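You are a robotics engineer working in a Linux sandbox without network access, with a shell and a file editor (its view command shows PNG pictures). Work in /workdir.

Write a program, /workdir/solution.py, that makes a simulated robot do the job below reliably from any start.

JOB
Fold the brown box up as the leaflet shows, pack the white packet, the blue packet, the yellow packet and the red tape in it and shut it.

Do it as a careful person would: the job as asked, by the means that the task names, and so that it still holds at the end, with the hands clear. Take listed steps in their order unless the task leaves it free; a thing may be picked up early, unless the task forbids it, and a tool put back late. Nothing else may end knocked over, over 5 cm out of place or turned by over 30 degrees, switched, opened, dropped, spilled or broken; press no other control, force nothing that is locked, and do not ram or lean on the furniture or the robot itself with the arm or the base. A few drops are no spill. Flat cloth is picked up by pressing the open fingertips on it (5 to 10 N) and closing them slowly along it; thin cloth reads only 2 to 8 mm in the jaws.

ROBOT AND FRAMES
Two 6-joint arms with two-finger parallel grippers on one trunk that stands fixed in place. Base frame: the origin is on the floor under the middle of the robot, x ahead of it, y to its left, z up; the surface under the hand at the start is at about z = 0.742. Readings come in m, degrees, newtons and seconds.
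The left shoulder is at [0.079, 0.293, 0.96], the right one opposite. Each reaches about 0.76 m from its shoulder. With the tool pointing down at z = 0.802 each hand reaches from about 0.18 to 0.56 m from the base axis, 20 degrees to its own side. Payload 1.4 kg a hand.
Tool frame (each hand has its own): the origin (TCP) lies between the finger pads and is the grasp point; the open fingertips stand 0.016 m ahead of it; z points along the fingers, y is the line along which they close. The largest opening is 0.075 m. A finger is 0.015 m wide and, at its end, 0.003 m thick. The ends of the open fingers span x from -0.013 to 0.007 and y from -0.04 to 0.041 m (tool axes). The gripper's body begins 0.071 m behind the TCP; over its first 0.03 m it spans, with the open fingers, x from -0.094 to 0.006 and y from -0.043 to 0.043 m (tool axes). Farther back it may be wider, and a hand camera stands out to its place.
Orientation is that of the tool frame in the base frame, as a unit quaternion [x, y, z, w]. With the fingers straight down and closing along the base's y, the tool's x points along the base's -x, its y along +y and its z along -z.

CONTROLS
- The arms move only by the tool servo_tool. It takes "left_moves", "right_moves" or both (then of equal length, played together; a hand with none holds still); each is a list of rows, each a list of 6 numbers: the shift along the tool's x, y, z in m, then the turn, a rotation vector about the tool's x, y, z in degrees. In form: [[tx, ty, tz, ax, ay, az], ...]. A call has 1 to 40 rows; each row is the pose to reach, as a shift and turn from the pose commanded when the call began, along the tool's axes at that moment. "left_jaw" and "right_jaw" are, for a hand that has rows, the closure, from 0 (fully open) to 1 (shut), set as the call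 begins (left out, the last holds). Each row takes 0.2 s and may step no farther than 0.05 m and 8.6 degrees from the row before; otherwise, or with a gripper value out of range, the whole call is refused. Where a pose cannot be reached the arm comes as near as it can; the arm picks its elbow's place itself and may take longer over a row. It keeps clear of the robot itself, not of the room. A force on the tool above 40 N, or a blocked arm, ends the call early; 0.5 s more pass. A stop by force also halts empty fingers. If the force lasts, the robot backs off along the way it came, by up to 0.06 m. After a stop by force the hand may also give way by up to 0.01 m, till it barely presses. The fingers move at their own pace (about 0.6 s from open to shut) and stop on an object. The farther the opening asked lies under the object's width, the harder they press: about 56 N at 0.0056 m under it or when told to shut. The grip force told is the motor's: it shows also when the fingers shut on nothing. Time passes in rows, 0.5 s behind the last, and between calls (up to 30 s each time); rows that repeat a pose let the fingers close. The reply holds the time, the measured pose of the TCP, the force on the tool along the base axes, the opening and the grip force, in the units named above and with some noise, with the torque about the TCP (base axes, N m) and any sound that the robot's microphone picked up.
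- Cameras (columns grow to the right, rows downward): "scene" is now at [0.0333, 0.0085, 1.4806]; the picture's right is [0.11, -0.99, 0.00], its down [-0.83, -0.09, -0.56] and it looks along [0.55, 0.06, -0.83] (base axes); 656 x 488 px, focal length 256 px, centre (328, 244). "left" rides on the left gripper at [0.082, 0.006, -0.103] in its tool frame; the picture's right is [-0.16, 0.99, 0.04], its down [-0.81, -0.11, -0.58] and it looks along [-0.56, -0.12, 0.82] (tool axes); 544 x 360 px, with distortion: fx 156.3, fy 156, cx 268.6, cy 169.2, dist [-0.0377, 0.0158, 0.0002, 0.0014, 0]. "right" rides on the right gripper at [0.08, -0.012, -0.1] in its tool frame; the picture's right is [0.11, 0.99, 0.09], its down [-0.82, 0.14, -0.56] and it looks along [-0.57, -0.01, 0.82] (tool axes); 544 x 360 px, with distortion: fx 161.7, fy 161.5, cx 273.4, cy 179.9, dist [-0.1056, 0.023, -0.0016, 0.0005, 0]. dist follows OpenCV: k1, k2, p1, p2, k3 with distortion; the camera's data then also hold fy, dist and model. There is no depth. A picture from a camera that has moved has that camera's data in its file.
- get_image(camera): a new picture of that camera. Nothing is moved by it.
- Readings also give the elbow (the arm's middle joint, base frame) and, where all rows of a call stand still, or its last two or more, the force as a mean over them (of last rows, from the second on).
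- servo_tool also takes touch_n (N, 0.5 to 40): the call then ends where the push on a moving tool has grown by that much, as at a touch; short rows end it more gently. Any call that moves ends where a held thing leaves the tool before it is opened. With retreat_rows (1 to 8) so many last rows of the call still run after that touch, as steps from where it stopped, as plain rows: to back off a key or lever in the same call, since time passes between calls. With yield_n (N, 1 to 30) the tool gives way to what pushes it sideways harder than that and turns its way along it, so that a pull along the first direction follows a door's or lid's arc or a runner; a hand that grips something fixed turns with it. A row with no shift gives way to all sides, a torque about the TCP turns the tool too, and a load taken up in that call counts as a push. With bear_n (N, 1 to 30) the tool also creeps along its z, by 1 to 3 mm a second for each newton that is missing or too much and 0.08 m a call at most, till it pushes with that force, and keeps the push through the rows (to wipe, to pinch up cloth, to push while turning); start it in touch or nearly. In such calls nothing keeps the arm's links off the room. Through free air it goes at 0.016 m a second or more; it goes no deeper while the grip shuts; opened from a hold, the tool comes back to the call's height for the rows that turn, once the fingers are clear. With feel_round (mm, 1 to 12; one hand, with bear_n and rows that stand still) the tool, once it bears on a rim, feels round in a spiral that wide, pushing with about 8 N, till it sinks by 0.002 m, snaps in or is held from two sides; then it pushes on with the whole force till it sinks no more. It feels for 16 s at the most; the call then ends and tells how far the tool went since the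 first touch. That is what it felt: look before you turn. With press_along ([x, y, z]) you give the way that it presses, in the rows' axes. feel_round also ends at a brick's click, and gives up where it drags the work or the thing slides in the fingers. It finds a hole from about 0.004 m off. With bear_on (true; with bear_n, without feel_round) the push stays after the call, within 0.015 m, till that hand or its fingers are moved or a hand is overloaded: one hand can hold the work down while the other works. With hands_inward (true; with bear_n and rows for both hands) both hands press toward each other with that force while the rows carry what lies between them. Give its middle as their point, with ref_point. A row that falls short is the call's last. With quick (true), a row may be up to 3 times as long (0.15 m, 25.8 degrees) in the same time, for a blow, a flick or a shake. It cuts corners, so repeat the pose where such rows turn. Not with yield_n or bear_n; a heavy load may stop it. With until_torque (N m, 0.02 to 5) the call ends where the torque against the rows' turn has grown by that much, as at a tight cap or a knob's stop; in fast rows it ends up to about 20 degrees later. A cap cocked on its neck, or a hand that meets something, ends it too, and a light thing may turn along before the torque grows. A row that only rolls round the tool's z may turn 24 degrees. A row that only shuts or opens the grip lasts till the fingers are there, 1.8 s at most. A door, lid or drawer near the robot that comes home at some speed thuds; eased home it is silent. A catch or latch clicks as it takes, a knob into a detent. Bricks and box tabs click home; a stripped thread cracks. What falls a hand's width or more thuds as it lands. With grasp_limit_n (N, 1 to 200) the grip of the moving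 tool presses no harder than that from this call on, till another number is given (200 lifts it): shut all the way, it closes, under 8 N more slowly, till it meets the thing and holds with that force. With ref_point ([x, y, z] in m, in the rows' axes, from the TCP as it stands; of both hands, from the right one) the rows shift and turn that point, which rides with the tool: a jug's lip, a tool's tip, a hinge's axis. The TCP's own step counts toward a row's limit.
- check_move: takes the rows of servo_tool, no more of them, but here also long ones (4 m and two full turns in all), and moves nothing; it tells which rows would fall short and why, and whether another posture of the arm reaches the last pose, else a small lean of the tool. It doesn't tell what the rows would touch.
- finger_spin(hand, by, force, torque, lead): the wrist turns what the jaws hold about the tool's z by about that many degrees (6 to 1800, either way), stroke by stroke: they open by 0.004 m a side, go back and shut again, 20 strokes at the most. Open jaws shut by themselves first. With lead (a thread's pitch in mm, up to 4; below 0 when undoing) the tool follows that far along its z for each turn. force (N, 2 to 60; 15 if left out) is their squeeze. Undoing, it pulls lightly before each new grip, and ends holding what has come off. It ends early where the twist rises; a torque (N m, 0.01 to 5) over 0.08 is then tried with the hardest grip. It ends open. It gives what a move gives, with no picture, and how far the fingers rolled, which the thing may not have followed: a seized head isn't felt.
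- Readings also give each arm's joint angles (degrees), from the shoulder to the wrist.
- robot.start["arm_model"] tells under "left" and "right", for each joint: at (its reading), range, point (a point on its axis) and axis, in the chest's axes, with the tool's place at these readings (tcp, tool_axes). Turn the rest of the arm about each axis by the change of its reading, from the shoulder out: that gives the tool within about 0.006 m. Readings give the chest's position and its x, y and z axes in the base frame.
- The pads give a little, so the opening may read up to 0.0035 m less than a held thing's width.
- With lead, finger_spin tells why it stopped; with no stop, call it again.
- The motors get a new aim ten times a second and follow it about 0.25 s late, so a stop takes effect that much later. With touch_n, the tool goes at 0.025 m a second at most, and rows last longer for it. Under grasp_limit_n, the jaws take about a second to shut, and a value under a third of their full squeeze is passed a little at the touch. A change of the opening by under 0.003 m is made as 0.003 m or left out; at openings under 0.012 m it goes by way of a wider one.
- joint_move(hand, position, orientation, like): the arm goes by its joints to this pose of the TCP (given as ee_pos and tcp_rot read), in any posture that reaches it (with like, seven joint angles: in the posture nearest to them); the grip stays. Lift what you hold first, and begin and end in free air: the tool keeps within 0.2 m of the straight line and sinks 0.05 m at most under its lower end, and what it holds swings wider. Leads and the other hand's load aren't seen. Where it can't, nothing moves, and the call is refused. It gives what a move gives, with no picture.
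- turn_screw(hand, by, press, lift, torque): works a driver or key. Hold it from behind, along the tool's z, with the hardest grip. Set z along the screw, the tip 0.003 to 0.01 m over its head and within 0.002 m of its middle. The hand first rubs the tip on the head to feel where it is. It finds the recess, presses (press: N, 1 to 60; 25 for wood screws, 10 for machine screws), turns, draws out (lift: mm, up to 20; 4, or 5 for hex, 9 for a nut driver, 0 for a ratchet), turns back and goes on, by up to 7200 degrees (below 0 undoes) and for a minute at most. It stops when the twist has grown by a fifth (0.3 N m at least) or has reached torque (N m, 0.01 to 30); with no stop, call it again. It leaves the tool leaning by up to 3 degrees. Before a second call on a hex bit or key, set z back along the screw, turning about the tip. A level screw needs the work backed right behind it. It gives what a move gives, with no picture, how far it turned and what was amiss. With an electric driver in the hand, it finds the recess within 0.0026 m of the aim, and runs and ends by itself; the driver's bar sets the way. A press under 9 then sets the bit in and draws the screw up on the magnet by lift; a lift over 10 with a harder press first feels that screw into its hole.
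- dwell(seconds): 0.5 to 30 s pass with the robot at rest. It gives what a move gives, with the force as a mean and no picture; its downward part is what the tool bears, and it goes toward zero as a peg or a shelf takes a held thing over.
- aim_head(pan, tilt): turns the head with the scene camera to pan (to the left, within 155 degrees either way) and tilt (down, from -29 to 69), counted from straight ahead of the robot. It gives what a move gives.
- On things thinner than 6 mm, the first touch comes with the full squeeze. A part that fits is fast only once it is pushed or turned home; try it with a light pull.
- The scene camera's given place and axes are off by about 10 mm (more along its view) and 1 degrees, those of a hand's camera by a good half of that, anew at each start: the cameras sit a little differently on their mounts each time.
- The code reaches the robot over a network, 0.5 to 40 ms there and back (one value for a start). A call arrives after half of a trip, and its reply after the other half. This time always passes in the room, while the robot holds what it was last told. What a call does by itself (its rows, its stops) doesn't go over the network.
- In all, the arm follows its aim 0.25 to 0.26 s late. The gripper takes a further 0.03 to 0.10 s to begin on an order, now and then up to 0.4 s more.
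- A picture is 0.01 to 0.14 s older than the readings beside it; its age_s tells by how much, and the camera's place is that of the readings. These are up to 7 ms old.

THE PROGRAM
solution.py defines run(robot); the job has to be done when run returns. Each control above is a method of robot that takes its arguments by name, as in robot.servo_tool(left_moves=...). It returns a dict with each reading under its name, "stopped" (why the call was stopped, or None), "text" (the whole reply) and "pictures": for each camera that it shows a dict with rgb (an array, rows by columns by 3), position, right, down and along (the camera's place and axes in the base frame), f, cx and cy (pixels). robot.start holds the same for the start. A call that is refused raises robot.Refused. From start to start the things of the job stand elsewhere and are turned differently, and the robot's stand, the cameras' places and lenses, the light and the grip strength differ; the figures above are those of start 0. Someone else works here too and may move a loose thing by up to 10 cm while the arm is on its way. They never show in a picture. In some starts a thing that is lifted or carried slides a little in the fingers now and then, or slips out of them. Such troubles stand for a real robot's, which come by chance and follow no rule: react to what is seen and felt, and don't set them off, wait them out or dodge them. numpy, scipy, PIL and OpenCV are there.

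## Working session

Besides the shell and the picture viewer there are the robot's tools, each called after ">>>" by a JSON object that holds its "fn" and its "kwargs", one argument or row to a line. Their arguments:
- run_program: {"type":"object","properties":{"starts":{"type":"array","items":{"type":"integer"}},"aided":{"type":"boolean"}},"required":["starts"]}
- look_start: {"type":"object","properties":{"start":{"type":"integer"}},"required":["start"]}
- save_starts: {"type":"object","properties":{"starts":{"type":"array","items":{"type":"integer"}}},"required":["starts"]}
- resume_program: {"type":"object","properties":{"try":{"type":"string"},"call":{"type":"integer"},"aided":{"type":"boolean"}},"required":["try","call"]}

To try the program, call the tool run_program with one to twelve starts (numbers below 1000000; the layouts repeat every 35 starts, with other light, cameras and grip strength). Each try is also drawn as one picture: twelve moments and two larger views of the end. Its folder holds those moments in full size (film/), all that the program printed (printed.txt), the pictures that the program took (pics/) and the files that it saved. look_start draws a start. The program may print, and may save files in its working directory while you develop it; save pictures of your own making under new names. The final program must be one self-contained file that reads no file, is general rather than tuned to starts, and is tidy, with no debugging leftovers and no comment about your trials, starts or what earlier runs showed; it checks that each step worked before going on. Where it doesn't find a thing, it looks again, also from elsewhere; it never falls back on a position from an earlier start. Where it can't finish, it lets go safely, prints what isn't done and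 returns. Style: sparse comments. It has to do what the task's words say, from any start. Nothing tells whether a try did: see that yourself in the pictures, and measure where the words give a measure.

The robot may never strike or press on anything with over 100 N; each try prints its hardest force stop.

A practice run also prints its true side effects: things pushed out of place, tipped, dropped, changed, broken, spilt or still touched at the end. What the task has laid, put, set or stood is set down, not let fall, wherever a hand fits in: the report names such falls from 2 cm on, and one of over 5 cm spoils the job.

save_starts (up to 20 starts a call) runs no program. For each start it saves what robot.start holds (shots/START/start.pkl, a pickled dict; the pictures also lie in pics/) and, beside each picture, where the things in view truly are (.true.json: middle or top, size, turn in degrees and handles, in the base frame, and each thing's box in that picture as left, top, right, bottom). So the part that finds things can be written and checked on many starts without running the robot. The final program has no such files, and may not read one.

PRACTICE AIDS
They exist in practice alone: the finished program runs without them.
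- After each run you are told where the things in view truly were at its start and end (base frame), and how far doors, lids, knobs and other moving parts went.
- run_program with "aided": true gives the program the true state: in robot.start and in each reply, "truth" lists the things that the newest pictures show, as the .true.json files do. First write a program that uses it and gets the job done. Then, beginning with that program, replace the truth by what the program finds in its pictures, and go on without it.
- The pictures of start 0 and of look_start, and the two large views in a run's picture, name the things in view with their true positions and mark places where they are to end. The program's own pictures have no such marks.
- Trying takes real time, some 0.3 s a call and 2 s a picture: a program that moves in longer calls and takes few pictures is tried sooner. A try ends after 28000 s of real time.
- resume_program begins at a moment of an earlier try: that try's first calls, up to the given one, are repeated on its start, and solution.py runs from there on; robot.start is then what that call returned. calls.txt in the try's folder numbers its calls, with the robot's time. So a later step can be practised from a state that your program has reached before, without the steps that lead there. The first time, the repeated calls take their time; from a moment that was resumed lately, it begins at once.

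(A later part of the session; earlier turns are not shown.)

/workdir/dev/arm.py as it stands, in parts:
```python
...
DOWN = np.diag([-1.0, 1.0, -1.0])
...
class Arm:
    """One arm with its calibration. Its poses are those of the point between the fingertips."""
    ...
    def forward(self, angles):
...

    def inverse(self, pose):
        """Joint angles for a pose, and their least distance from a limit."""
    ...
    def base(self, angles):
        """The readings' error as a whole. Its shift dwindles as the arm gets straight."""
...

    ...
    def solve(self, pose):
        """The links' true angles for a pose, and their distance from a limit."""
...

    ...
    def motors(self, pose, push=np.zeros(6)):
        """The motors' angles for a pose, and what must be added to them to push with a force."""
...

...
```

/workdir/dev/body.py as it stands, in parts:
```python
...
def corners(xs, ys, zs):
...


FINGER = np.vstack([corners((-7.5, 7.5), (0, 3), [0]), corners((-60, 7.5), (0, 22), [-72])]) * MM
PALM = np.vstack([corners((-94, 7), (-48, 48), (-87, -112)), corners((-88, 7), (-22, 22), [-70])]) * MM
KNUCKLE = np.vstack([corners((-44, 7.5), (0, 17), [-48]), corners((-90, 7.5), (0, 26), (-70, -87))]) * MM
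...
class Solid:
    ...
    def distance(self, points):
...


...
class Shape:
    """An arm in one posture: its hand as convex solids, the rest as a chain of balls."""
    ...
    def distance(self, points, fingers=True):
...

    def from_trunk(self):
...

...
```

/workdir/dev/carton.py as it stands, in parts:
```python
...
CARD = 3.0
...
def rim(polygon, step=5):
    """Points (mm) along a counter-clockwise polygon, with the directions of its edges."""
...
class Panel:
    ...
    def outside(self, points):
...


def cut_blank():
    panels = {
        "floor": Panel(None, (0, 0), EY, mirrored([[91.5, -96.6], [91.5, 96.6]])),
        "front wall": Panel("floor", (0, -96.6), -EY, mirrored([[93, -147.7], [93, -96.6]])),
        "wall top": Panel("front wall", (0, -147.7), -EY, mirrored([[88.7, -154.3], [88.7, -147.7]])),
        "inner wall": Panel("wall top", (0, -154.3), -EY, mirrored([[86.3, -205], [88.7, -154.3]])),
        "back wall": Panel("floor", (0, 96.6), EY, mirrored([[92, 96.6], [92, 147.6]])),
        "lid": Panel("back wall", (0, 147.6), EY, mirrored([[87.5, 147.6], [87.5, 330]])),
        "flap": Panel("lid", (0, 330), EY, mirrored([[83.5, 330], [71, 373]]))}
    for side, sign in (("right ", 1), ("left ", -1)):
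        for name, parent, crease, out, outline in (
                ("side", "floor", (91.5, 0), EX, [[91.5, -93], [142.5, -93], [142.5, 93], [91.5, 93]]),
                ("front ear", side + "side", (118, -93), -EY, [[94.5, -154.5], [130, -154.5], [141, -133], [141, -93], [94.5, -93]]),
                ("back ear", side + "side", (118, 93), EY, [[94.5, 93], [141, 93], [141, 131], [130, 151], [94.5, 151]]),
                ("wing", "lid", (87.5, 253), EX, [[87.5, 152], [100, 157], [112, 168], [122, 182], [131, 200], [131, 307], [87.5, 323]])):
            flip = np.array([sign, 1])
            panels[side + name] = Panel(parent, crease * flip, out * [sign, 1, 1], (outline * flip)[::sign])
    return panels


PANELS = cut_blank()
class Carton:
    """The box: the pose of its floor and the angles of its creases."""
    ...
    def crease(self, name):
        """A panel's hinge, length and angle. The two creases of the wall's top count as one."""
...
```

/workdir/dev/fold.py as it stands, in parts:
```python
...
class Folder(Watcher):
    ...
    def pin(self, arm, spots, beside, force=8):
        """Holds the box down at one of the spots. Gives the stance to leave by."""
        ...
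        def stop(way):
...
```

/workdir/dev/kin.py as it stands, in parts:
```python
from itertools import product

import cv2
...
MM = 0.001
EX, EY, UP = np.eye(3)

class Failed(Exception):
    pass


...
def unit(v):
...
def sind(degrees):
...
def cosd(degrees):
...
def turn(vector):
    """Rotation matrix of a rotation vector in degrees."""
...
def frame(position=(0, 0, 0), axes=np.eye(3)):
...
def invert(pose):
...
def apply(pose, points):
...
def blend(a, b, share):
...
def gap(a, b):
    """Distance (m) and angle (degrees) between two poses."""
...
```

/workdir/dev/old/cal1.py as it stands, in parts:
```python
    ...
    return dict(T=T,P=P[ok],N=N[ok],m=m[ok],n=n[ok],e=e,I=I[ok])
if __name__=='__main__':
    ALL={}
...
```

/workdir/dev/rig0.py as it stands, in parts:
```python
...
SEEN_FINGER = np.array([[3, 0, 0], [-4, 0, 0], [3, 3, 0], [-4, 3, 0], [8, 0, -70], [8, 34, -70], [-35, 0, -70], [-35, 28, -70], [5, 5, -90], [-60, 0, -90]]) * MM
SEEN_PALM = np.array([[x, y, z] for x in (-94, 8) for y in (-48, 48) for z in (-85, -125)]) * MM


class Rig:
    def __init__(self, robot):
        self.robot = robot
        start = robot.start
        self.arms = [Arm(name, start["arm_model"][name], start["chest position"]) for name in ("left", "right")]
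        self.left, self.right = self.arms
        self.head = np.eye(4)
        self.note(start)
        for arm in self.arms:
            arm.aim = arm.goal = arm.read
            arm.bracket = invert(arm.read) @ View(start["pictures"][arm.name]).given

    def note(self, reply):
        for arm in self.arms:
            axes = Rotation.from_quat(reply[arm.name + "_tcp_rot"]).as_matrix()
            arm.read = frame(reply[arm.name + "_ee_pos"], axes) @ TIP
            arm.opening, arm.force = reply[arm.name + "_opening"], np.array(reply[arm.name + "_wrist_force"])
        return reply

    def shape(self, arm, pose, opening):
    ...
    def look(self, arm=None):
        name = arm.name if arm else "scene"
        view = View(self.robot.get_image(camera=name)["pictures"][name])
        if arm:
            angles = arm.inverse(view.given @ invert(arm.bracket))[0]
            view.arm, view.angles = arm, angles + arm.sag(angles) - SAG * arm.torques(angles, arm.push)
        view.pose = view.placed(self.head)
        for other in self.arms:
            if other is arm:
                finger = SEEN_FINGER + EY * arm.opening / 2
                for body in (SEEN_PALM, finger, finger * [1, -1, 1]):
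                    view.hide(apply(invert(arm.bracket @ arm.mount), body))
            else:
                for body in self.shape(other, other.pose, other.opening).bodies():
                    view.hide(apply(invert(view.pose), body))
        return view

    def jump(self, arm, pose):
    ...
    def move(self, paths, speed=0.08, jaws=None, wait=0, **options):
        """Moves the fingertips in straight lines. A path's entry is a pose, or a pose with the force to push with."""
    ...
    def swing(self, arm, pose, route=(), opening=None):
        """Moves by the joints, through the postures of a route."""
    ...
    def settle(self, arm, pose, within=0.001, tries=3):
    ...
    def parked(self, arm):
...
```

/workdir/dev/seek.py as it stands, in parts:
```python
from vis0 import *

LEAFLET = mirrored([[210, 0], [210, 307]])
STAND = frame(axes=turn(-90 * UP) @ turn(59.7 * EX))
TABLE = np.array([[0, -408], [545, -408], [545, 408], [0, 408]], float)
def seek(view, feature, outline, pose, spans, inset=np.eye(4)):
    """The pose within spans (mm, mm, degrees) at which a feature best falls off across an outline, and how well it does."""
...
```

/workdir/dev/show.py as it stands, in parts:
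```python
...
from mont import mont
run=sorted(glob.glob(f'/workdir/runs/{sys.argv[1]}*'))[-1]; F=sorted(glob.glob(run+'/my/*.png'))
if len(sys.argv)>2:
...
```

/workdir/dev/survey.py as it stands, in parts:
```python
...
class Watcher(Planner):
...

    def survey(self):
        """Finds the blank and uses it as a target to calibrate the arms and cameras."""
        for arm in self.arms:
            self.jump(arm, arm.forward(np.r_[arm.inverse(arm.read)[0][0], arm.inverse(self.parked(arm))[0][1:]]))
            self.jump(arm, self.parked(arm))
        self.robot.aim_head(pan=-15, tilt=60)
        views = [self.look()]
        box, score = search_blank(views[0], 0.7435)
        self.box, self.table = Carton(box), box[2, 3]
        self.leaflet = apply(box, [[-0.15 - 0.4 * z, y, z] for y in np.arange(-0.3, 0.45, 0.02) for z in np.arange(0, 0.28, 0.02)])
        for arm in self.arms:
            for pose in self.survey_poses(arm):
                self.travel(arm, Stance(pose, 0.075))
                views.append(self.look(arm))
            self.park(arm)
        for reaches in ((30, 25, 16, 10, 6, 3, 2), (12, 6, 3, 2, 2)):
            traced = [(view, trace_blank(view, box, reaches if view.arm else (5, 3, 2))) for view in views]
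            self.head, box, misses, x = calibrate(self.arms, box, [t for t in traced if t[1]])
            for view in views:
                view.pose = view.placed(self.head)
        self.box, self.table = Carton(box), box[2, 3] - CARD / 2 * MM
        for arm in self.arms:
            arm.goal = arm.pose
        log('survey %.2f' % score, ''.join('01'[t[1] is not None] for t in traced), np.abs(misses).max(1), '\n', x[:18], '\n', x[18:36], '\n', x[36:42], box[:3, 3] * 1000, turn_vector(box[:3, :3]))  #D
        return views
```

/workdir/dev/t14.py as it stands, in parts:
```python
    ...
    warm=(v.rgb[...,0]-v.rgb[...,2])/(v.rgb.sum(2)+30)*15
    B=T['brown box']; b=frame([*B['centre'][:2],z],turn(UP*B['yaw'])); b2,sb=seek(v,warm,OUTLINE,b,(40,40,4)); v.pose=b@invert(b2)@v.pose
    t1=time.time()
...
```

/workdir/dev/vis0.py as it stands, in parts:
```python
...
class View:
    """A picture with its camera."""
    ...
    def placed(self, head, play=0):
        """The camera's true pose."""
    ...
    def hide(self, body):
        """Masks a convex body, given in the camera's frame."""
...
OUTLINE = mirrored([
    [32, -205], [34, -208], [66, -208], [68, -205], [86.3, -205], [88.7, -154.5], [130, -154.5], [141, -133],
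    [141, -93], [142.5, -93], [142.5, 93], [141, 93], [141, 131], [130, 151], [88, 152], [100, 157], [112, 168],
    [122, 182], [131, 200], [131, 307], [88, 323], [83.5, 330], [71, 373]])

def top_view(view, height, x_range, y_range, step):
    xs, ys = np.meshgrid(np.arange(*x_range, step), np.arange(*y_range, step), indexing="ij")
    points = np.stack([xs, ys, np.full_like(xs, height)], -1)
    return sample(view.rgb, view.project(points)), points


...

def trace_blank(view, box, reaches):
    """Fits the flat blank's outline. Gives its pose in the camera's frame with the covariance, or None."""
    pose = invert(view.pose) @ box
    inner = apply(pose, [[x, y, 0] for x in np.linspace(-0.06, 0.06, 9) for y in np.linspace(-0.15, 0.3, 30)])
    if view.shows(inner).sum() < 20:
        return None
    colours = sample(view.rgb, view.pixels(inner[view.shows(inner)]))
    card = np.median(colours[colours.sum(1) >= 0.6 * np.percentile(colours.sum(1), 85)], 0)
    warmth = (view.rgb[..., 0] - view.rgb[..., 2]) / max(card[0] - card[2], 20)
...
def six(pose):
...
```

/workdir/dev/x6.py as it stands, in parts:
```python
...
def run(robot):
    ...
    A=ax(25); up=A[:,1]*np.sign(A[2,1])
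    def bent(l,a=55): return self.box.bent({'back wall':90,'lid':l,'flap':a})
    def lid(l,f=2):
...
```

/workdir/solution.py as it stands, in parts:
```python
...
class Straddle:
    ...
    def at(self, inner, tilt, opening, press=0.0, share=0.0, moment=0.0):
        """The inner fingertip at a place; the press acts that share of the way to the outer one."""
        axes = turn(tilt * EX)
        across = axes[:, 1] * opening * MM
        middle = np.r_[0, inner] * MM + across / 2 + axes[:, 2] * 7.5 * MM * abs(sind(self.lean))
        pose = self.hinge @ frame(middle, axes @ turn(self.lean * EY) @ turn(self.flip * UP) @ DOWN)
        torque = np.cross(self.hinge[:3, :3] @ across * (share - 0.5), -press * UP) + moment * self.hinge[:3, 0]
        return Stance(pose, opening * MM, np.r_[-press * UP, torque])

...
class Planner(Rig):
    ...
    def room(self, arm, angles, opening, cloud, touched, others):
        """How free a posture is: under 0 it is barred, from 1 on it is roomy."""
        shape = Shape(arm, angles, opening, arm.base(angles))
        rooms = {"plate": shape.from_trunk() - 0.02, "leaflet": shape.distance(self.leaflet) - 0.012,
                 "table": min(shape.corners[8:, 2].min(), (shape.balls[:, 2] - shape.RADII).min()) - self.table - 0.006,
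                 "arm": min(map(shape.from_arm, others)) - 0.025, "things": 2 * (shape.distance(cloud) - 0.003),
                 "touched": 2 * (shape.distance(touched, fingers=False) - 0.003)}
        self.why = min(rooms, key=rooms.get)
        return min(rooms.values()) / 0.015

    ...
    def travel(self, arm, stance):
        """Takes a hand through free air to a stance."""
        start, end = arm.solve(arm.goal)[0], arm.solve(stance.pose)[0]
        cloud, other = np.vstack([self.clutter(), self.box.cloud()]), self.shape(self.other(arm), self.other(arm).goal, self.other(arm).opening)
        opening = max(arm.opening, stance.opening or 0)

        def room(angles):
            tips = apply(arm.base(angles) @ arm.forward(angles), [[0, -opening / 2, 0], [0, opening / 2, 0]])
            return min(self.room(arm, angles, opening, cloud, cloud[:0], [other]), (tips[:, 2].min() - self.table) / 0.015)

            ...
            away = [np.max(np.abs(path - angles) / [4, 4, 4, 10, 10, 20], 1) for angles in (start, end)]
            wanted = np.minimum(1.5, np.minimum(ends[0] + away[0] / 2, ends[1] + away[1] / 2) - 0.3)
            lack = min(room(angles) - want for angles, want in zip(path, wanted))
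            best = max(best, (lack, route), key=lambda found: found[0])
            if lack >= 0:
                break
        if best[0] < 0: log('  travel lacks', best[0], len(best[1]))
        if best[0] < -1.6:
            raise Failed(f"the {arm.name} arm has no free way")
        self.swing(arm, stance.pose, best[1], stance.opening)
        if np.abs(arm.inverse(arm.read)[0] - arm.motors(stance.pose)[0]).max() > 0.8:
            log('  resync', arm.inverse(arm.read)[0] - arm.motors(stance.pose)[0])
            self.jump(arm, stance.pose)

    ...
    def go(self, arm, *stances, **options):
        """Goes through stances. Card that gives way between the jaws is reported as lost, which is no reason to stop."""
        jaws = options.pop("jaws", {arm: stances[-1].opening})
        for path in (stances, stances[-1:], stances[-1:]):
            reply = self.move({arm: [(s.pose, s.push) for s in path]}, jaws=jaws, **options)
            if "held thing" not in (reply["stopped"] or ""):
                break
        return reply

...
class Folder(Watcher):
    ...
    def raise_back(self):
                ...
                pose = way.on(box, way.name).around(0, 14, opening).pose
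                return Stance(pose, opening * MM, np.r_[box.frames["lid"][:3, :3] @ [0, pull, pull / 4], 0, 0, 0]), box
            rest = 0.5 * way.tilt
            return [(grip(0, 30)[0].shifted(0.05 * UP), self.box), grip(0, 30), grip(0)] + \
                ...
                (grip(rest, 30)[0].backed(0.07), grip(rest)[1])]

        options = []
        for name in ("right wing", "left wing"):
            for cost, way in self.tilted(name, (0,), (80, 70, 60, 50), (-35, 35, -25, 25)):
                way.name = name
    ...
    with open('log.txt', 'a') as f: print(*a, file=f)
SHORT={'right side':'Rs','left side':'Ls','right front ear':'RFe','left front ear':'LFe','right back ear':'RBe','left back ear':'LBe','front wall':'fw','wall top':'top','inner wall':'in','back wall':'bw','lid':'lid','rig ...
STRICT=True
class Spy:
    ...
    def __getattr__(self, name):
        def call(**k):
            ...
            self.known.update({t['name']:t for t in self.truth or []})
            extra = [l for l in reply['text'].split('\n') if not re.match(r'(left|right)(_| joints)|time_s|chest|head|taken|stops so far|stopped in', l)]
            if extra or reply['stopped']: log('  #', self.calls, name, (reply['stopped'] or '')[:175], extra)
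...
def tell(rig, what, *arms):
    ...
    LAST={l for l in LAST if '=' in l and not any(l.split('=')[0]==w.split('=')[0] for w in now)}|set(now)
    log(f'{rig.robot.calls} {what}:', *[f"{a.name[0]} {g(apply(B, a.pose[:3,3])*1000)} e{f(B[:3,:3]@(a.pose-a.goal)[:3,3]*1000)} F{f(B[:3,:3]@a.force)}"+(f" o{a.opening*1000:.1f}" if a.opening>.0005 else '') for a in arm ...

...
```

```bash
cd /workdir/dev; export OMP_NUM_THREADS=1
git init -q . 2>/dev/null; printf 'old/\n__pycache__/\n*.pkl\n' > .gitignore; git add -A >/dev/null; git -c user.name=a -c user.email=a@b commit -qm v1 && echo committed
mv rig0.py rig.py; mv survey.py watch.py; mv vis0.py vis.py; mv x5.py x6.py t11.py t12.py t13.py t14.py t15.py t16.py old/v1/
python3 - <<'E'
import re
v=open('vis.py').read(); s=open('seek.py').read()
a=v.index('def top_view'); b=v.index('def trace_blank')
v=v[:a].rstrip('\n')+'\n'+s[s.index('LEAFLET ='):]+'\n\n'+v[b:]
open('vis.py','w').write(v)
r=open('rig.py').read().replace('from vis0','from vis')
r=r.replace("""        self.head = np.eye(4)
""","""        self.head, self.clicks = np.eye(4), 0
""")
r=r.replace("""            arm.opening, arm.force = reply[arm.name + "_opening"], np.array(reply[arm.name + "_wrist_force"])
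""","""            arm.opening, arm.force = reply[arm.name + "_opening"], np.array(reply[arm.name + "_wrist_force"])
        self.clicks += sum(line.count("click") for line in reply["text"].splitlines() if line.startswith("heard"))
""")
r=r.replace("""        view.pose = view.placed(self.head)
""","""        view.pose = view.placed(self.head)
        view.hide(apply(invert(view.pose), PLATE))
""")
r=r.replace("""SEEN_PALM = np.array([[x, y, z] for x in (-94, 8) for y in (-48, 48) for z in (-85, -125)]) * MM
""","""SEEN_PALM = corners((-94, 8), (-48, 48), (-85, -125)) * MM
PLATE = corners((-0.06, 0.125), (-0.405, 0.405), [0.893])
""")
open('rig.py','w').write(r)
E
rm seek.py
cat >> carton.py <<'E'


def family(name):
    """A panel with those that hang on it."""
    return {name}.union(*(family(child) for child, panel in PANELS.items() if panel.parent == name))


# ---------------------------------------------------------------- the things to pack

SIZES = {"white packet": (58, 46, 22), "blue packet": (58, 42, 21), "yellow packet": (55, 36, 20), "red tape": (54, 54, 19)}


class Thing:
    """A packet or the tape. Its pose is that of the middle of its underside."""

    def __init__(self, name, pose, size=None):
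        self.name, self.pose, self.size = name, pose, np.array(SIZES[name] if size is None else size, float)
        self.round = self.size[0] == self.size[1]
        spokes = np.arange(0, 360, 30) if self.round else np.arange(45, 360, 90)
        self.outline = np.c_[cosd(spokes), sind(spokes)] * self.size[:2] / (2 if self.round else np.sqrt(2))
        edge = np.vstack([rim(self.outline)[0], np.c_[self.outline, 0 * spokes]])
        self.cloud = apply(pose, np.vstack([edge * share + self.size[2] * level * UP for share, level in ((1, 0.4), (1, 1), (0.5, 1))]) * MM)

    def moved(self, motion):
        return Thing(self.name, motion @ self.pose, self.size)
E
cat > plan.py <<'E'
from rig import *

# ---------------------------------------------------------------- planning


class Stance:
    """A hand's pose and opening, the force and torque that it pushes with, and the box as it then is."""

    def __init__(self, pose, opening=0.0, push=(), box=None):
        self.pose, self.opening, self.push, self.box = pose, opening, np.r_[push, np.zeros(6)][:6], box

    def but(self, **changes):
        return Stance(**{**vars(self), **changes})

    def shifted(self, shift):
        return self.but(pose=frame(shift) @ self.pose, push=())

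    def backed(self, distance):
        return self.shifted(-distance * self.pose[:3, 2])


class Straddle(SimpleNamespace):
    """A way to hold the jaws across a crease. Places are (out, up) in mm from the crease."""

    def at(self, inner, tilt, opening, press=0.0, share=0.0, moment=0.0):
        """The inner fingertip at a place; the press acts that share of the way to the outer one."""
        axes = turn(tilt * EX)
        across = axes[:, 1] * opening * MM
        middle = np.r_[self.along, inner] * MM + across / 2 + axes[:, 2] * 7.5 * MM * abs(sind(self.lean))
        pose = self.hinge @ frame(middle, axes @ turn(self.lean * EY) @ turn(self.flip * UP) @ DOWN)
        torque = np.cross(self.hinge[:3, :3] @ across * (share - 0.5), -press * UP) + moment * self.hinge[:3, 0]
        return Stance(pose, opening * MM, np.r_[-press * UP, torque])

    def around(self, box, name, radius, opening=0.0):
        """The fingers to both sides of a panel, that far from its crease."""
        way = Straddle(**{**vars(self), "hinge": box.frames[name] @ PANELS[name].hinge})
        return way.at((radius, opening / 2), -90, opening).but(box=box)


class Poke(SimpleNamespace):
    """A way to hold the fingers, with fixed axes, against the card."""

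    EDGES = np.vstack([np.linspace(FINGER[k], FINGER[k + 4], 25) * [1, sign, 1] for k in (1, 3) for sign in (1, -1)])

    def at(self, place, press=0.0, opening=0.0):
        """The fingertips' lowest corner at the height of a place."""
        rise = np.abs(self.axes[2, :2]) @ [0.0075, 0.003 + opening / 2]
        return Stance(frame(place + rise * UP, self.axes), opening, -press * UP)

    def against(self, box, name, point, force=0.0, palm=False, opening=0.0):
        """At a point (mm, in the hinge's frame) of a panel's outer face."""
        panel, face = PANELS[name], box.frames[name]
        axes = face[:3, :3].T @ self.axes
        tip = apply(panel.hinge, np.r_[point, 0] * MM) - np.sign(self.axes[2, 1]) * axes[:, 1] * opening / 2
        hand = np.vstack([self.EDGES, *[KNUCKLE, KNUCKLE * [1, -1, 1]] * palm])
        edges = (tip + np.vstack([hand + np.sign(hand) * EY * opening / 2, *[PALM] * palm]) @ axes.T) / MM
        sunk = np.max(edges[panel.outside(edges) < 0, 2]) + CARD / 2
        return Stance(frame(apply(face, tip - sunk * MM * UP), self.axes), opening, force * face[:3, 2], box)


def first(ways, what):
    for way in ways:
        return way
    raise NoWay(f"no hand gets at {what}")


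class Planner(Rig):
    demand = 0.0

    def other(self, arm):
        return self.left if arm is self.right else self.right

    def straddles(self, name, places, leans=(0,), tilts=(0,), arms=None):
        hinge = self.box.crease(name)[0]
        return [Straddle(arm=arm, hinge=hinge, along=along, flip=flip, lean=lean, tilt=tilt,
                         cost=abs(lean) / 60 + abs(along - places[0]) / 400 + (tilts[0] - tilt) / 25)
                for arm, along, flip, lean, tilt in product(arms or self.arms, places, (0, 180), leans, tilts)]

    def pokes(self, place, leans=(15, 0, 30, 42), rolls=(0, -45, 45, -90, 90), banks=(0,), arms=None):
        """Ways that lean out from the shoulder."""
        ways = []
        for arm, lean, roll, bank in product(arms or self.arms, leans, rolls, banks):
            heading = np.degrees(np.arctan2(*(place - arm.points[0])[1::-1]))
            axes = turn(heading * UP) @ turn(-lean * EY) @ turn(bank * EX) @ turn(roll * UP) @ DOWN
            ways.append(Poke(arm=arm, axes=axes, place=place, cost=(abs(lean - leans[0]) + abs(bank)) / 60 + abs(roll) / 400))
            ways[-1].dbg = lean, roll, bank  #D
        return ways

    def squared(self, arm, tilts, leans=(0, 15, -15, 30, -30, 40), spins=(0, 180), **more):
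        """Ways that are square to the box: tilted toward its front and leaning toward its right."""
        return [Poke(arm=arm, axes=self.box.pose[:3, :3] @ turn(tilt * EX) @ turn(lean * EY) @ turn(spin * UP) @ DOWN,
                     dbg=(tilt, lean, spin),  #D
                     cost=abs(lean) / 60 + abs(tilt - tilts[0]) / 40, **more) for tilt, lean, spin in product(tilts, leans, spins)]

    def clutter(self, but=()):
        return np.vstack([self.beyond] + [thing.cloud for name, thing in self.things.items() if name not in but])

    def on_table(self, points):
        """How far inside the table's edges points lie."""
        local = apply(invert(self.table), points)[..., :2]
        return np.min(np.minimum(local - TABLE[0] * MM, TABLE[2] * MM - local))

    def room(self, arm, angles, opening, cloud, touched, others):
        """How free a posture is: under 0 it is barred, from 1 on it is roomy."""
        shape = Shape(arm, angles, opening, arm.base(angles))
        lowest = min(shape.corners[8:, 2].min(), (shape.balls[:, 2] - shape.RADII).min())
        rooms = (shape.from_trunk() - 0.02, shape.distance(self.leaflet) - 0.01, lowest - self.table[2, 3] - 0.006,
                 min(map(shape.from_arm, others)) - 0.025, 2 * (shape.distance(cloud) - 0.003),
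                 2 * (shape.distance(touched, fingers=False) - 0.003))
        self.why = "plate leaflet table arm things touched".split()[np.argmin(rooms)]  #D
        return min(rooms) / 0.015

    def ease(self, arm, path, touched, others):
        """The least room along a path of stances."""
        least, postures = 1.0, []
        for stance in path:
            angles, margin = arm.solve(stance.pose)
            self.why = "reach"  #D
            if margin > 0 and np.any(stance.push):
                asked, force = sum(arm.motors(stance.pose, stance.push)), stance.push[:3]
                margin = min(margin, arm.margin(asked))
                least = min(least, Shape(arm, asked, stance.opening).from_trunk() / 0.015 - 1)
                if least < self.demand: self.why = "virtual"  #D
                if force[2] < -6:
                    least = min(least, self.on_table(stance.pose[:3, 3] + np.cross(force, stance.push[3:]) / (force @ force)) / 0.015 - 0.7)
                    if least < self.demand and self.why == "reach": self.why = "edge"  #D
            least = min(least, (margin - 1) / 8)
            if least < self.demand or postures and abs(angles[5] - postures[-1][5]) > 120:
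                return -1
            postures.append(angles)
        for angles, stance in zip(postures, path):
            box = stance.box or self.box
            cloud = np.vstack([self.clutter(touched), box.cloud(set(PANELS) - set(touched))])
            least = min(least, self.room(arm, angles, stance.opening, cloud, box.cloud(set(PANELS) & set(touched)), others))
            if least < self.demand:
                self.why += str(path.index(stance))  #D
                break
        return least

    def ranked(self, ways, path, touched=(), beside=None):
        """The ways that are free along their paths, best first. The other arm is parked or at the stances beside."""
        others = {self.other(arm): [self.shape(arm, stance.pose, stance.opening) for stance in beside or [Stance(self.parked(arm))]]
                  for arm in self.arms}
        queue = sorted((way.cost - 1, k, False) for k, way in enumerate(ways))
        while queue:
            _, k, tried = heapq.heappop(queue)
            way = ways[k]
            if tried:
                yield way
                continue
            way.path = path(way)
            ease = self.ease(way.arm, way.path, touched, others[way.arm])
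            way.ease = ease; WHYS[self.why] = WHYS.get(self.why, 0) + 1  #D
            if ease >= self.demand:
                heapq.heappush(queue, (way.cost - ease, k, True))

    def pins(self, way, spots, force, beside=None):
        """Ways for the other hand to hold the box down at one of the spots (mm on the flat blank)."""
        def path(pin):
            stance = pin.at(pin.place, force)
            return [stance.backed(0.08), stance.backed(0.04), stance]

        ways = [pin for spot in spots for pin in self.pokes(apply(self.box.pose, np.r_[spot, CARD / 2] * MM),
                                                            banks=(0, -20, 20, -35, 35), arms=[self.other(way.arm)])]
        touched = {name for name, panel in PANELS.items() if panel.outside(np.array(spots)).min() < 0}
        return self.ranked(ways, path, touched, beside or way.path[::len(way.path) // 6 + 1] + way.path[-1:])

    def pinned(self, ways, spots, force):
        return ((way, pin) for way in islice(ways, 3) for pin in self.pins(way, spots, force))

    def travel(self, arm, stance):
        """Takes a hand through free air to a stance."""
        start, end = arm.solve(arm.goal)[0], arm.solve(stance.pose)[0]
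        other = self.shape(self.other(arm), self.other(arm).goal, self.other(arm).opening)
        cloud, opening, table = np.vstack([self.clutter(), self.box.cloud()]), max(arm.opening, stance.opening or 0), self.table[2, 3]

        def room(angles):
            tips = apply(arm.base(angles) @ arm.forward(angles), [[0, -opening / 2, 0], [0, opening / 2, 0]])
            return min(self.room(arm, angles, opening, cloud, cloud[:0], [other]), (tips[:, 2].min() - table) / 0.015)

        def raised(pose, height):
            place = np.r_[pose[:2, 3], max(pose[2, 3], table + height)]
            return np.clip(arm.solve(frame(place, pose[:3, :3]))[0], *(arm.range + [10, -10]).T)

        def drawn_in(angles, posture):
            return np.r_[angles[0], posture, angles[5]]

        routes = [[]] + [[raised(arm.goal, h), raised(stance.pose, h)] for h in (0.1, 0.15, 0.22)]
        routes += [[route[0], drawn_in(start, posture), drawn_in(end, posture), route[1]]
                   for posture in ([15, 95, 65, 90], [-10, 105, 50, 90], [-20, 85, 50, 90]) for route in routes[1:3]]
        ends, best = (room(start), room(end)), (-np.inf, None)
        for route in routes:
            stops = [start, *route, end]
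            path = np.vstack([np.linspace(a, b, int(np.max(np.abs(b - a) / [2, 2, 2, 5, 5, 8])) + 2) for a, b in zip(stops, stops[1:])])
            away = [np.max(np.abs(path - angles) / [4, 4, 4, 10, 10, 20], 1) for angles in (start, end)]
            wanted = np.minimum(1.5, np.minimum(ends[0] + away[0] / 2, ends[1] + away[1] / 2) - 0.3)
            lack = min(room(angles) - want for angles, want in zip(path, wanted))
            best = max(best, (lack, route), key=lambda found: found[0])
            if lack >= 0:
                break
        if best[0] < 0: log('  travel lacks %.1f' % best[0], len(best[1]), arm.name)  #D
        if best[0] < -1.6:
            raise Failed(f"the {arm.name} arm has no free way")
        self.swing(arm, stance.pose, best[1], stance.opening)
        if np.abs(arm.inverse(arm.read)[0] - arm.motors(stance.pose)[0]).max() > 0.8:
            self.jump(arm, stance.pose)

    def park(self, *arms):
        for arm in arms:
            if gap(arm.goal, self.parked(arm))[0] > 0.02:
                self.travel(arm, Stance(self.parked(arm), None))

    def go(self, arm, *stances, **options):
        """Goes through stances. Card that gives way between the jaws is reported as lost, which is no reason to stop."""
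        jaws = options.pop("jaws", {arm: stances[-1].opening})
        for path in (stances, stances[-1:], stances[-1:]):
            stopped = self.move({arm: [(s.pose, s.push) for s in path]}, jaws=jaws, **options)["stopped"]
            if "held thing" not in (stopped or ""):
                break
        if stopped:
            raise Failed(f"the {arm.name} hand was stopped")

    def land(self, arm, above, stance):
        """Comes down to a stance and lets its push build up."""
        self.travel(arm, above)
        self.go(arm, stance.shifted(0.005 * unit((above.pose - stance.pose)[:3, 3])))
        self.settle(arm, arm.goal)
        self.go(arm, stance.but(push=stance.push / 8), stance, speed=0.03, wait=1)

    def leave(self, arm, above):
        self.go(arm, above.but(pose=blend(arm.goal, above.pose, 0.02)), above)

    def insist(self, arm, stance, most, **options):
        """Goes to a stance against a load, pushing with as much as it takes up to a limit."""
        push = arm.push + 0.7 * arm.lack()
        self.go(arm, stance.but(push=push * most / max(np.linalg.norm(push), most)), **options)
E
python3 - <<'E'
t=open('kin.py').read()
t=t.replace("from itertools import product\n","import heapq\nfrom itertools import islice, product\nfrom types import SimpleNamespace\n")
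t=t.replace("""class Failed(Exception):
    pass
""","""WHYS = {}  #D
def log(*a):  #D
    with open('log.txt', 'a') as f: print(*a, file=f)  #D
class Failed(Exception):
    pass


class NoWay(Failed):
    pass
""")
open('kin.py','w').write(t)
E
grep -n "insist\|squeeze\|ease\|down\|shut\|sync" ../runs/047_start21/log.txt | cut -c1-200 | head -40; grep -n "pinch\|held\|back\|open\|off\|sync\|choose" ../runs/045_start21/log.txt | cut -c1-200 | tail -14
```

```text
3:428 insist [-0.5  0.4 -0.5]: l 35.9,-180.7,49.8 e1,-1,-1 F1,-0,-0 o60.1 | box370,-68,750/174/0 LBe=84 LFe=89 Ls=86 RBe=86 RFe=88 Rs=82 fw=35 in=30 top=12
4:429 insist [-0.6  0.7 -0.6]: l 34.0,-151.5,63.2 e-1,-2,-2 F-1,-2,-0 o60.1 | fw=54 in=34 top=14
5:430 insist [-0.4  0.9 -0.2]: l 31.9,-129.9,71.1 e-3,-3,1 F-1,-1,1 o60.1 | fw=64 in=38 top=17
6:431 insist [-0.7  2.1 -1.3]: l 31.6,-105.9,68.2 e-3,-0,1 F-0,-1,1 o60.1 | fw=78 in=40 top=18
7:432 insist [-0.3  2.1 -1.2]: l 31.7,-85.5,61.3 e-3,2,4 F1,-2,3 o60.1 | LFe=90 RFe=92 fw=90 in=41 top=19
8:433 insist [-0.   1.8 -1.3]: l 31.9,-79.3,52.6 e-3,0,4 F1,-2,2 o60.1 | LFe=91 in=50 top=24
9:434 insist [-0.6  3.  -2.9]: l 30.4,-79.1,41.6 e-5,-1,4 F-0,-4,5 o57.7 | box370,-69,750/174/0 LFe=93 RBe=85 RFe=93 fw=91 in=64 top=27
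10:435 insist [-0.8  4.  -4. ]: l 30.7,-78.4,38.0 e-4,1,5 F-0,-5,4 o51.7 | LFe=98 RFe=94 in=72 top=30
11:436 insist [-1.3  5.1 -5.7]: l 30.7,-80.0,33.6 e-4,1,5 F4,-8,8 o42.4 | box370,-70,750/174/0 LFe=97 RFe=93 in=91 top=27
13:437 insist [0. 0. 0.]: l 28.8,-84.0,31.2 e0,1,-0 F-1,-0,0 o33.0 | box371,-70,750/174/0 LFe=90 RFe=90 Rs=84 fw=89 in=108 top=26
14:438 insist [ 0.1 -0.3  0.4]: l 29.0,-79.9,30.2 e-6,7,9 F2,-2,2 o25.5 | box370,-77,750/174/0 LBe=83 Rs=85 in=114 top=31
15:439 insist [-0.5 -0.  -2.2]: l 28.3,-81.5,28.6 e-7,8,10 F3,-2,8 o17.7 | box370,-79,750/174/0 Ls=87 Rs=86 fw=90 in=117 top=43
17:440 insist [0. 0. 0.]: l 26.7,-85.5,27.8 e1,-0,-1 F-1,1,-2 o8.3 | box371,-79,751/174/0 Ls=88 Rs=88 bw=-1 fw=91 in=123 top=56
18:441 squeeze [-14.1  25.3  -4.5  25.1] r-1.3: l 27.5,-87.3,25.2 e-8,6,8 F0,1,2 o9.6 | box370,-78,750/174/0 bw=0 fw=90 in=121
19:443 sync: |
20:444 ease [-7.4 22.4  3.8 22.3] r-0.1: l 29.5,-94.8,22.3 e-5,-1,7 F1,-2,1 o11.2 | box370,-77,750/174/0 top=54
21:445 down [-3.6  7.3  7.3  7.5] r1.0: l 38.0,-98.4,7.4 e3,-5,-8 F-2,1,7 o10.9 | box367,-74,750/175/0 in=120 top=57
23:446 shut [-1.6  5.6  6.7  5.7] r0.0: l 38.9,-99.1,5.6 e0,0,0 F1,-2,-1 o8.3 | in=121 top=58
24:447 sync: |
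28:  resync [ 0.1 -3.5 -4.7  1.4  0.5  0. ]
8:  choose {'things': 1} -0.78 ('left', [('lean', 15), ('roll', 90), ('bank', 0)])
9:  choose {'table': 1} -1.00 ('right', [('lean', 15), ('roll', 0), ('bank', 0)])
10:388 sync: | box373,-67,750/174/0 LFe=89 Ls=86 in=29 top=11
11:  choose {'things': 2} -0.53 ('left', [('lean', 0), ('roll', 90), ('bank', 0)])
12:  choose {'table': 1} -1.00 ('right', [('lean', 15), ('roll', 0), ('bank', 0)])
13:404 sync: | RFe=88 Rs=82
15:  choose {'things': 1, 'reach': 4, 'plate': 1} -0.79 ('left', [('along', -30), ('flip', 0), ('lean', 0)])
16:  choose {'things': 1, 'arm': 7} -0.89 ('right', [('lean', 15), ('roll', -45), ('bank', 0)])
17:421 sync: | box370,-68,750/174/0 fw=34 top=12
19:  choose {'touched': 1, 'things': 1, 'reach': 1} -0.75 ('left', [('along', 0), ('flip', 0), ('lean', -15)])
20:  choose {'arm': 4} -0.89 ('right', [('lean', 15), ('roll', -45), ('bank', 0)])
36:459 open [-23.   35.5   7.2  34.7] r-1.5: l -5.6,-88.7,35.1 e-6,5,12 F0,-0,2 o30.2 | LFe=89 RFe=89 fw=86 in=100 top=38
37:460 off [-17.2  80.3  13.   80.3] r0.1: l 14.2,-94.5,80.3 e-1,-1,0 F-2,2,-0 o30.2 | RFe=88 Rs=86 fw=52 in=73 top=28
38:463 sync: | box367,-70,750/174/0 RBe=85bash: git: command not found
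bash: git: command not found
```

```bash
cd /workdir/dev; export OMP_NUM_THREADS=1; rm -f .gitignore
python3 - <<'E'
t=open('plan.py').read()
a=t.index('    def go(self'); b=t.index('    def land(self')
t=t[:a]+'''    def go(self, arm, *stances, **options):
        """Goes through stances. A stop because something has left the jaws slackens both arms; they take up their stances again."""
        jaws, other = options.pop("jaws", {arm: stances[-1].opening}), self.other(arm)
        paths, kept = {arm: [(stance.pose, stance.push) for stance in stances]}, [(other.goal, other.push)]
        for _ in range(4):
            stopped = self.move(paths, jaws=jaws, **options)["stopped"]
            if "held thing" not in (stopped or ""):
                break
            paths = {arm: paths[arm][-1:], other: kept}
        if stopped:
            raise Failed(f"the {arm.name} hand was stopped")

'''+t[b:]
open('plan.py','w').write(t)
E
cat > fold.py <<'E'
from watch import *

# ---------------------------------------------------------------- folding

FRONT = family("front wall")
STANDING = {"front wall": 90, "wall top": 90, "inner wall": 90}
SPRING = 0.6  # the share of its bend that a crease keeps


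class Folder(Watcher):
    """Each move is a generator: it plans up to its yield, raising NoWay if it can't, and acts after it."""

    def stroke(self, name, held):
        """Bends a panel on, to the held angle at most: one fingertip pins the card behind the crease, the other takes the panel along."""
        _, length, angle = self.box.crease(name)
        pin = (-min(length + 7, 67 - length * cosd(angle)), CARD / 2)
        held = min(held, 50 - 2.5 * pin[0])
        depth = CARD / 2 - np.dot([sind(held), -cosd(held)], pin)
        low, share, press = (-2.5, 0.15, 26) if angle < 5 else (0, 0, 26 if angle < 50 else 20)

        def end(way):
            if held < 90 + way.tilt:
                return way.tilt, length * cosd(held - way.tilt) - pin[0] * cosd(way.tilt)
            width = max(depth / sind(180 - held + way.tilt), -pin[0] - 24)
            return np.degrees(np.arcsin(depth / width)) + held - 180, width

        def path(way):
            start = way.at(pin, low, 75, press, share)
            bends = ((60, angle + way.tilt), (end(way)[1], held))[:1 + (angle > 20)]
            return [start.backed(0.025 + length * sind(angle) * MM), start, way.at(pin, 0, 75).backed(0.075)] + \
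                [way.at(pin, way.tilt, width, press).but(box=self.box.bent({name: self.box.angles[name] + bend - angle}))
                 for width, bend in bends]

        places = (0, -15, 15, -30, 30) if "wing" in name else (0, -22, 22, -50, 50)
        ways = self.straddles(name, places, (0,) if angle < 5 else (0, -12, 12, -24, 24), (30, 26, 22))
        way = first(self.ranked(ways, path, FRONT if name in FRONT else {name, PANELS[name].parent}), "the " + name)
        yield way

        arm, (last, narrowest) = way.arm, end(way)
        self.park(self.other(arm))
        self.land(arm, *way.path[:2]); self.say('press', way)
        width = length * cosd(angle) - pin[0]
        self.go(arm, way.at(pin, low, width, press, share), jaws={arm: (width - 10) * MM}, grasp_limit_n=11, wait=6); self.say('squeeze', way)
        for tilt in [way.tilt / 2] + [way.tilt] * 7:
            width = arm.opening / MM
            self.go(arm, way.at(pin, tilt, max(width - 6, narrowest), press, -0.02, 0.003 * tilt),
                    jaws={arm: max(width - 11, narrowest) * MM}, wait=1); self.say('tilt', way)
            if tilt == way.tilt and (angle < 12 or not narrowest + 1.5 < arm.opening / MM < width - 1.5):
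                break
        width = arm.opening / MM
        tilt = last if width < narrowest + 3 else tilt
        self.go(arm, way.at(pin, tilt, width, press, 0.3 * (tilt < way.tilt), 0.1), jaws=None)
        self.robot.dwell(seconds=7); self.say('held', way)
        for share, force in ((0.15, 12), (0.5, 6), (1, 2)):
            self.go(arm, way.at(pin, tilt * (1 - share), width + share * (75 - width), force), grasp_limit_n=200)
        self.go(arm, way.path[2])
        self.watch(arm, {name: self.box.angles[name] + min(30, SPRING * held - angle)})

    def fold_ear(self, name, held):
        """Pushes an ear round its crease while the other hand holds the box down."""
        hinge, _, angle = self.box.crease(name)
        point = (-3 * np.sign(hinge[2, 0]), 46)

        def push(way, bend, force=0.0):
            return way.against(self.box.bent({name: bend}), name, point, force)

        def path(way):
            stances = [push(way, bend) for bend in np.linspace(angle - 15, held, 6)]
            return [stances[0].shifted(0.045 * UP).but(box=None), *stances, push(way, 0.45 * held).shifted(0.045 * UP)]

        ways = self.pokes(hinge[:3, 3])
        for way in ways:
            way.cost += max(0, 1 + 2 * way.axes[:, 0] @ hinge[:3, 1]) + ((way.arm is self.left) != ("front" in name))
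        spots = list(product((0, -35, 35), (255, 200, 125) if "front" in name else (-122, -175, -60)))
        way, pin = first(self.pinned(self.ranked(ways, path, {name}), spots, 12), "the " + name)
        yield way, pin

        arm = way.arm
        self.park(arm)
        self.land(pin.arm, pin.path[0], pin.path[-1])
        self.travel(arm, way.path[0])
        self.go(arm, way.path[1]); self.say('start', arm)
        self.go(arm, *[push(way, bend, bend / 120) for bend in np.linspace(angle - 15, held, 24)[1:]])
        self.robot.dwell(seconds=7); self.say('held', arm)
        self.go(arm, *[push(way, bend) for bend in np.linspace(held, 0.45 * held, 10)[1:]], way.path[-1])
        self.leave(pin.arm, pin.path[0])
        self.park(pin.arm)
        self.watch(arm, {name: SPRING * held})

    def raise_front(self):
        """Pinches the inner wall and draws the front wall up by it."""
        def bent(wall, fold):
            return self.box.bent({"front wall": wall, "wall top": fold / 3, "inner wall": fold * 2 / 3})

        def path(way):
            start, rest = way.around(self.box, "inner wall", 30, 30), bent(35, 40)
            boxes = [self.box] + [bent(*angles) for angles in ((10, 55), (22, 53), (35, 48), (48, 42), (60, 38), (70, 35))
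                                  if angles[0] > self.box.angles["front wall"]] + [rest]
            return [start.backed(0.035), start, *(way.around(box, "inner wall", 30) for box in boxes),
                    way.around(rest, "inner wall", 31, 40), way.around(rest, "inner wall", 75, 40)]

        ways = self.straddles("inner wall", (0, -30, 30, -60, 60), (0, -15, 15, -30, 30, -40, 40), arms=[self.left])
        way, pin = first(self.pinned(self.ranked(ways, path, FRONT), [(0, 30), (0, 45), (0, 60)], 18), "the inner wall")
        yield way, pin

        arm = way.arm
        self.park(arm)
        self.land(pin.arm, pin.path[0], pin.path[-1])
        self.travel(arm, way.path[0])
        self.go(arm, way.path[1])
        self.settle(arm, arm.goal)
        self.go(arm, way.path[2], wait=2); self.say('pinch', way)
        self.go(arm, *way.path[3:-3], speed=0.04)
        self.robot.dwell(seconds=7); self.say('held', way)
        for stance in way.path[-3:]:
            self.go(arm, stance, wait=1)
        self.leave(pin.arm, pin.path[0])
        self.watch(pin.arm, {name: bent(35, 40).angles[name] for name in FRONT})

    def ridge_presses(self, arm, places, beside=None):
        """Ways to press on the rolled front wall with the fingertips' edge across it."""
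        box = self.box.bent(STANDING)

        def path(way):
            stance = Stance(frame(apply(box.pose, np.array([way.along, -92, 56]) * MM), way.axes), 0, -28 * UP, box)
            return [stance.shifted(0.035 * UP), stance]

        ways = [way for along in places for way in self.squared(arm, (0, -12, 12, -22, 22), spins=(90, -90), along=along)]
        return self.ranked(ways, path, FRONT | family("left side") | family("right side"), beside)

    def roll_front(self):
        """One finger stands the front wall up and turns the inner wall down while the other backs the wall.
        The other hand first holds the box, then presses the tabs into their slots."""
        hinge = self.box.crease("front wall")[0]
        start = apply(invert(hinge) @ self.box.frames["inner wall"] @ PANELS["inner wall"].hinge, [0, 0.037, -0.0015])[1:] / MM
        rows = [(start + [25, 0], -42, 60, 0), (start, -42, 60, 0)]
        rows += [(tip, -42, 60, fold) for tip, fold in (((28, 82), 0), ((6, 87), 0), ((-16, 84), 30), ((-34, 75), 60)) if tip[0] < start[0]]
        for fold in (80, 95, 110, 125, 140, 155, 168, 180):
            tip = np.array([-2.7, 57]) + np.array([-3.9, -4]) * max(fold - 140, 0) / 40 + (turn(fold * EX) @ [0, 1.5, 40])[1:]
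            span = np.array([1.5, 15]) - tip
            rows.append((tip, max(-42, np.degrees(np.arctan2(span[1], span[0]))) * (fold < 180), min(60, np.hypot(*span)), fold))

        def path(way):
            return [way.at(*row).but(box=self.box.bent({"front wall": 90, "wall top": fold / 2, "inner wall": fold / 2}) if fold else None)
                    for *row, fold in rows] + [way.at((-28.5, 12), 0, 30).backed(back) for back in (0, 0.07)]

        ways = self.straddles("front wall", (-45, -62, -30, 45, 62), (0, -15, 15, -30, 30, -40, 40), arms=[self.left])
        way, pin, press = first(((way, pin, press) for way in self.ranked(ways, path, FRONT)
                                 for press in islice(self.ridge_presses(self.right, np.sign(way.along) * np.array([55, 70]), way.path[-3:-1]), 1)
                                 for pin in self.pins(way, [(0, 45), (0, 60), (0, 72)], 18)), "the front wall")
        yield way, pin, press

        def hold(opening):
            return way.at((1.5 - opening, 12), 0, opening)

        arm, clicks = way.arm, self.clicks
        self.park(pin.arm)
        self.travel(arm, way.path[0])
        self.land(pin.arm, pin.path[0], pin.path[-1])
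        for stance in way.path[1:-2]:
            self.insist(arm, stance, 8, speed=0.04, grasp_limit_n=200); self.say('roll', way)
        self.leave(pin.arm, pin.path[0])
        self.go(arm, hold(13), wait=2); self.say('ease', way)
        self.go(arm, hold(10.2), jaws={arm: 0}, grasp_limit_n=8, wait=6); self.say('hold', way)
        self.box = self.box.bent(STANDING)
        slip = (arm.pose - arm.goal)[:3, 3] @ hinge[:3, 1] * hinge[:3, 1]
        above, stance = (stance.but(pose=frame(slip) @ stance.pose) for stance in press.path)
        self.land(press.arm, above, stance); self.say('ridge', press.arm)
        for force in (14, 25, 8):
            if self.clicks < clicks + 2:
                self.go(arm, hold(10.2), jaws={arm: 0}, grasp_limit_n=force, wait=6); self.say('squeeze', way)
        self.go(arm, hold(14), grasp_limit_n=200, wait=5); self.say('loose', way)
        self.leave(press.arm, above)
        self.park(press.arm)
        self.go(arm, way.path[-2], wait=2); self.say('open', way)
        self.go(arm, way.path[-1])
        self.watch(arm, STANDING)

    def lock_front(self, along):
        """Presses the tabs home."""
        way = first((way for arm in self.arms[::-1] for way in self.ridge_presses(arm, [along])), "the front wall's top")
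        yield way

        self.park(self.other(way.arm))
        self.land(way.arm, *way.path); self.say('ridge', way.arm)
        self.go(way.arm, way.path[1].but(push=-31 * UP), wait=20); self.say('ridge', way.arm)
        self.leave(way.arm, way.path[0])
        self.watch(way.arm, STANDING)

    def raise_back(self):
        """Draws the back wall up by the taut lid, so that its crease gives first, and then pushes both over."""
        def bent(total):
            lid = max(total - 90, min(total / 4, 10))
            return self.box.bent({"back wall": total - lid, "lid": lid})

        def pull(way):
            def grip(bend, force=0.0):
                box = self.box.bent({"back wall": bend, "lid": 0, "flap": self.box.angles["flap"] + 4})
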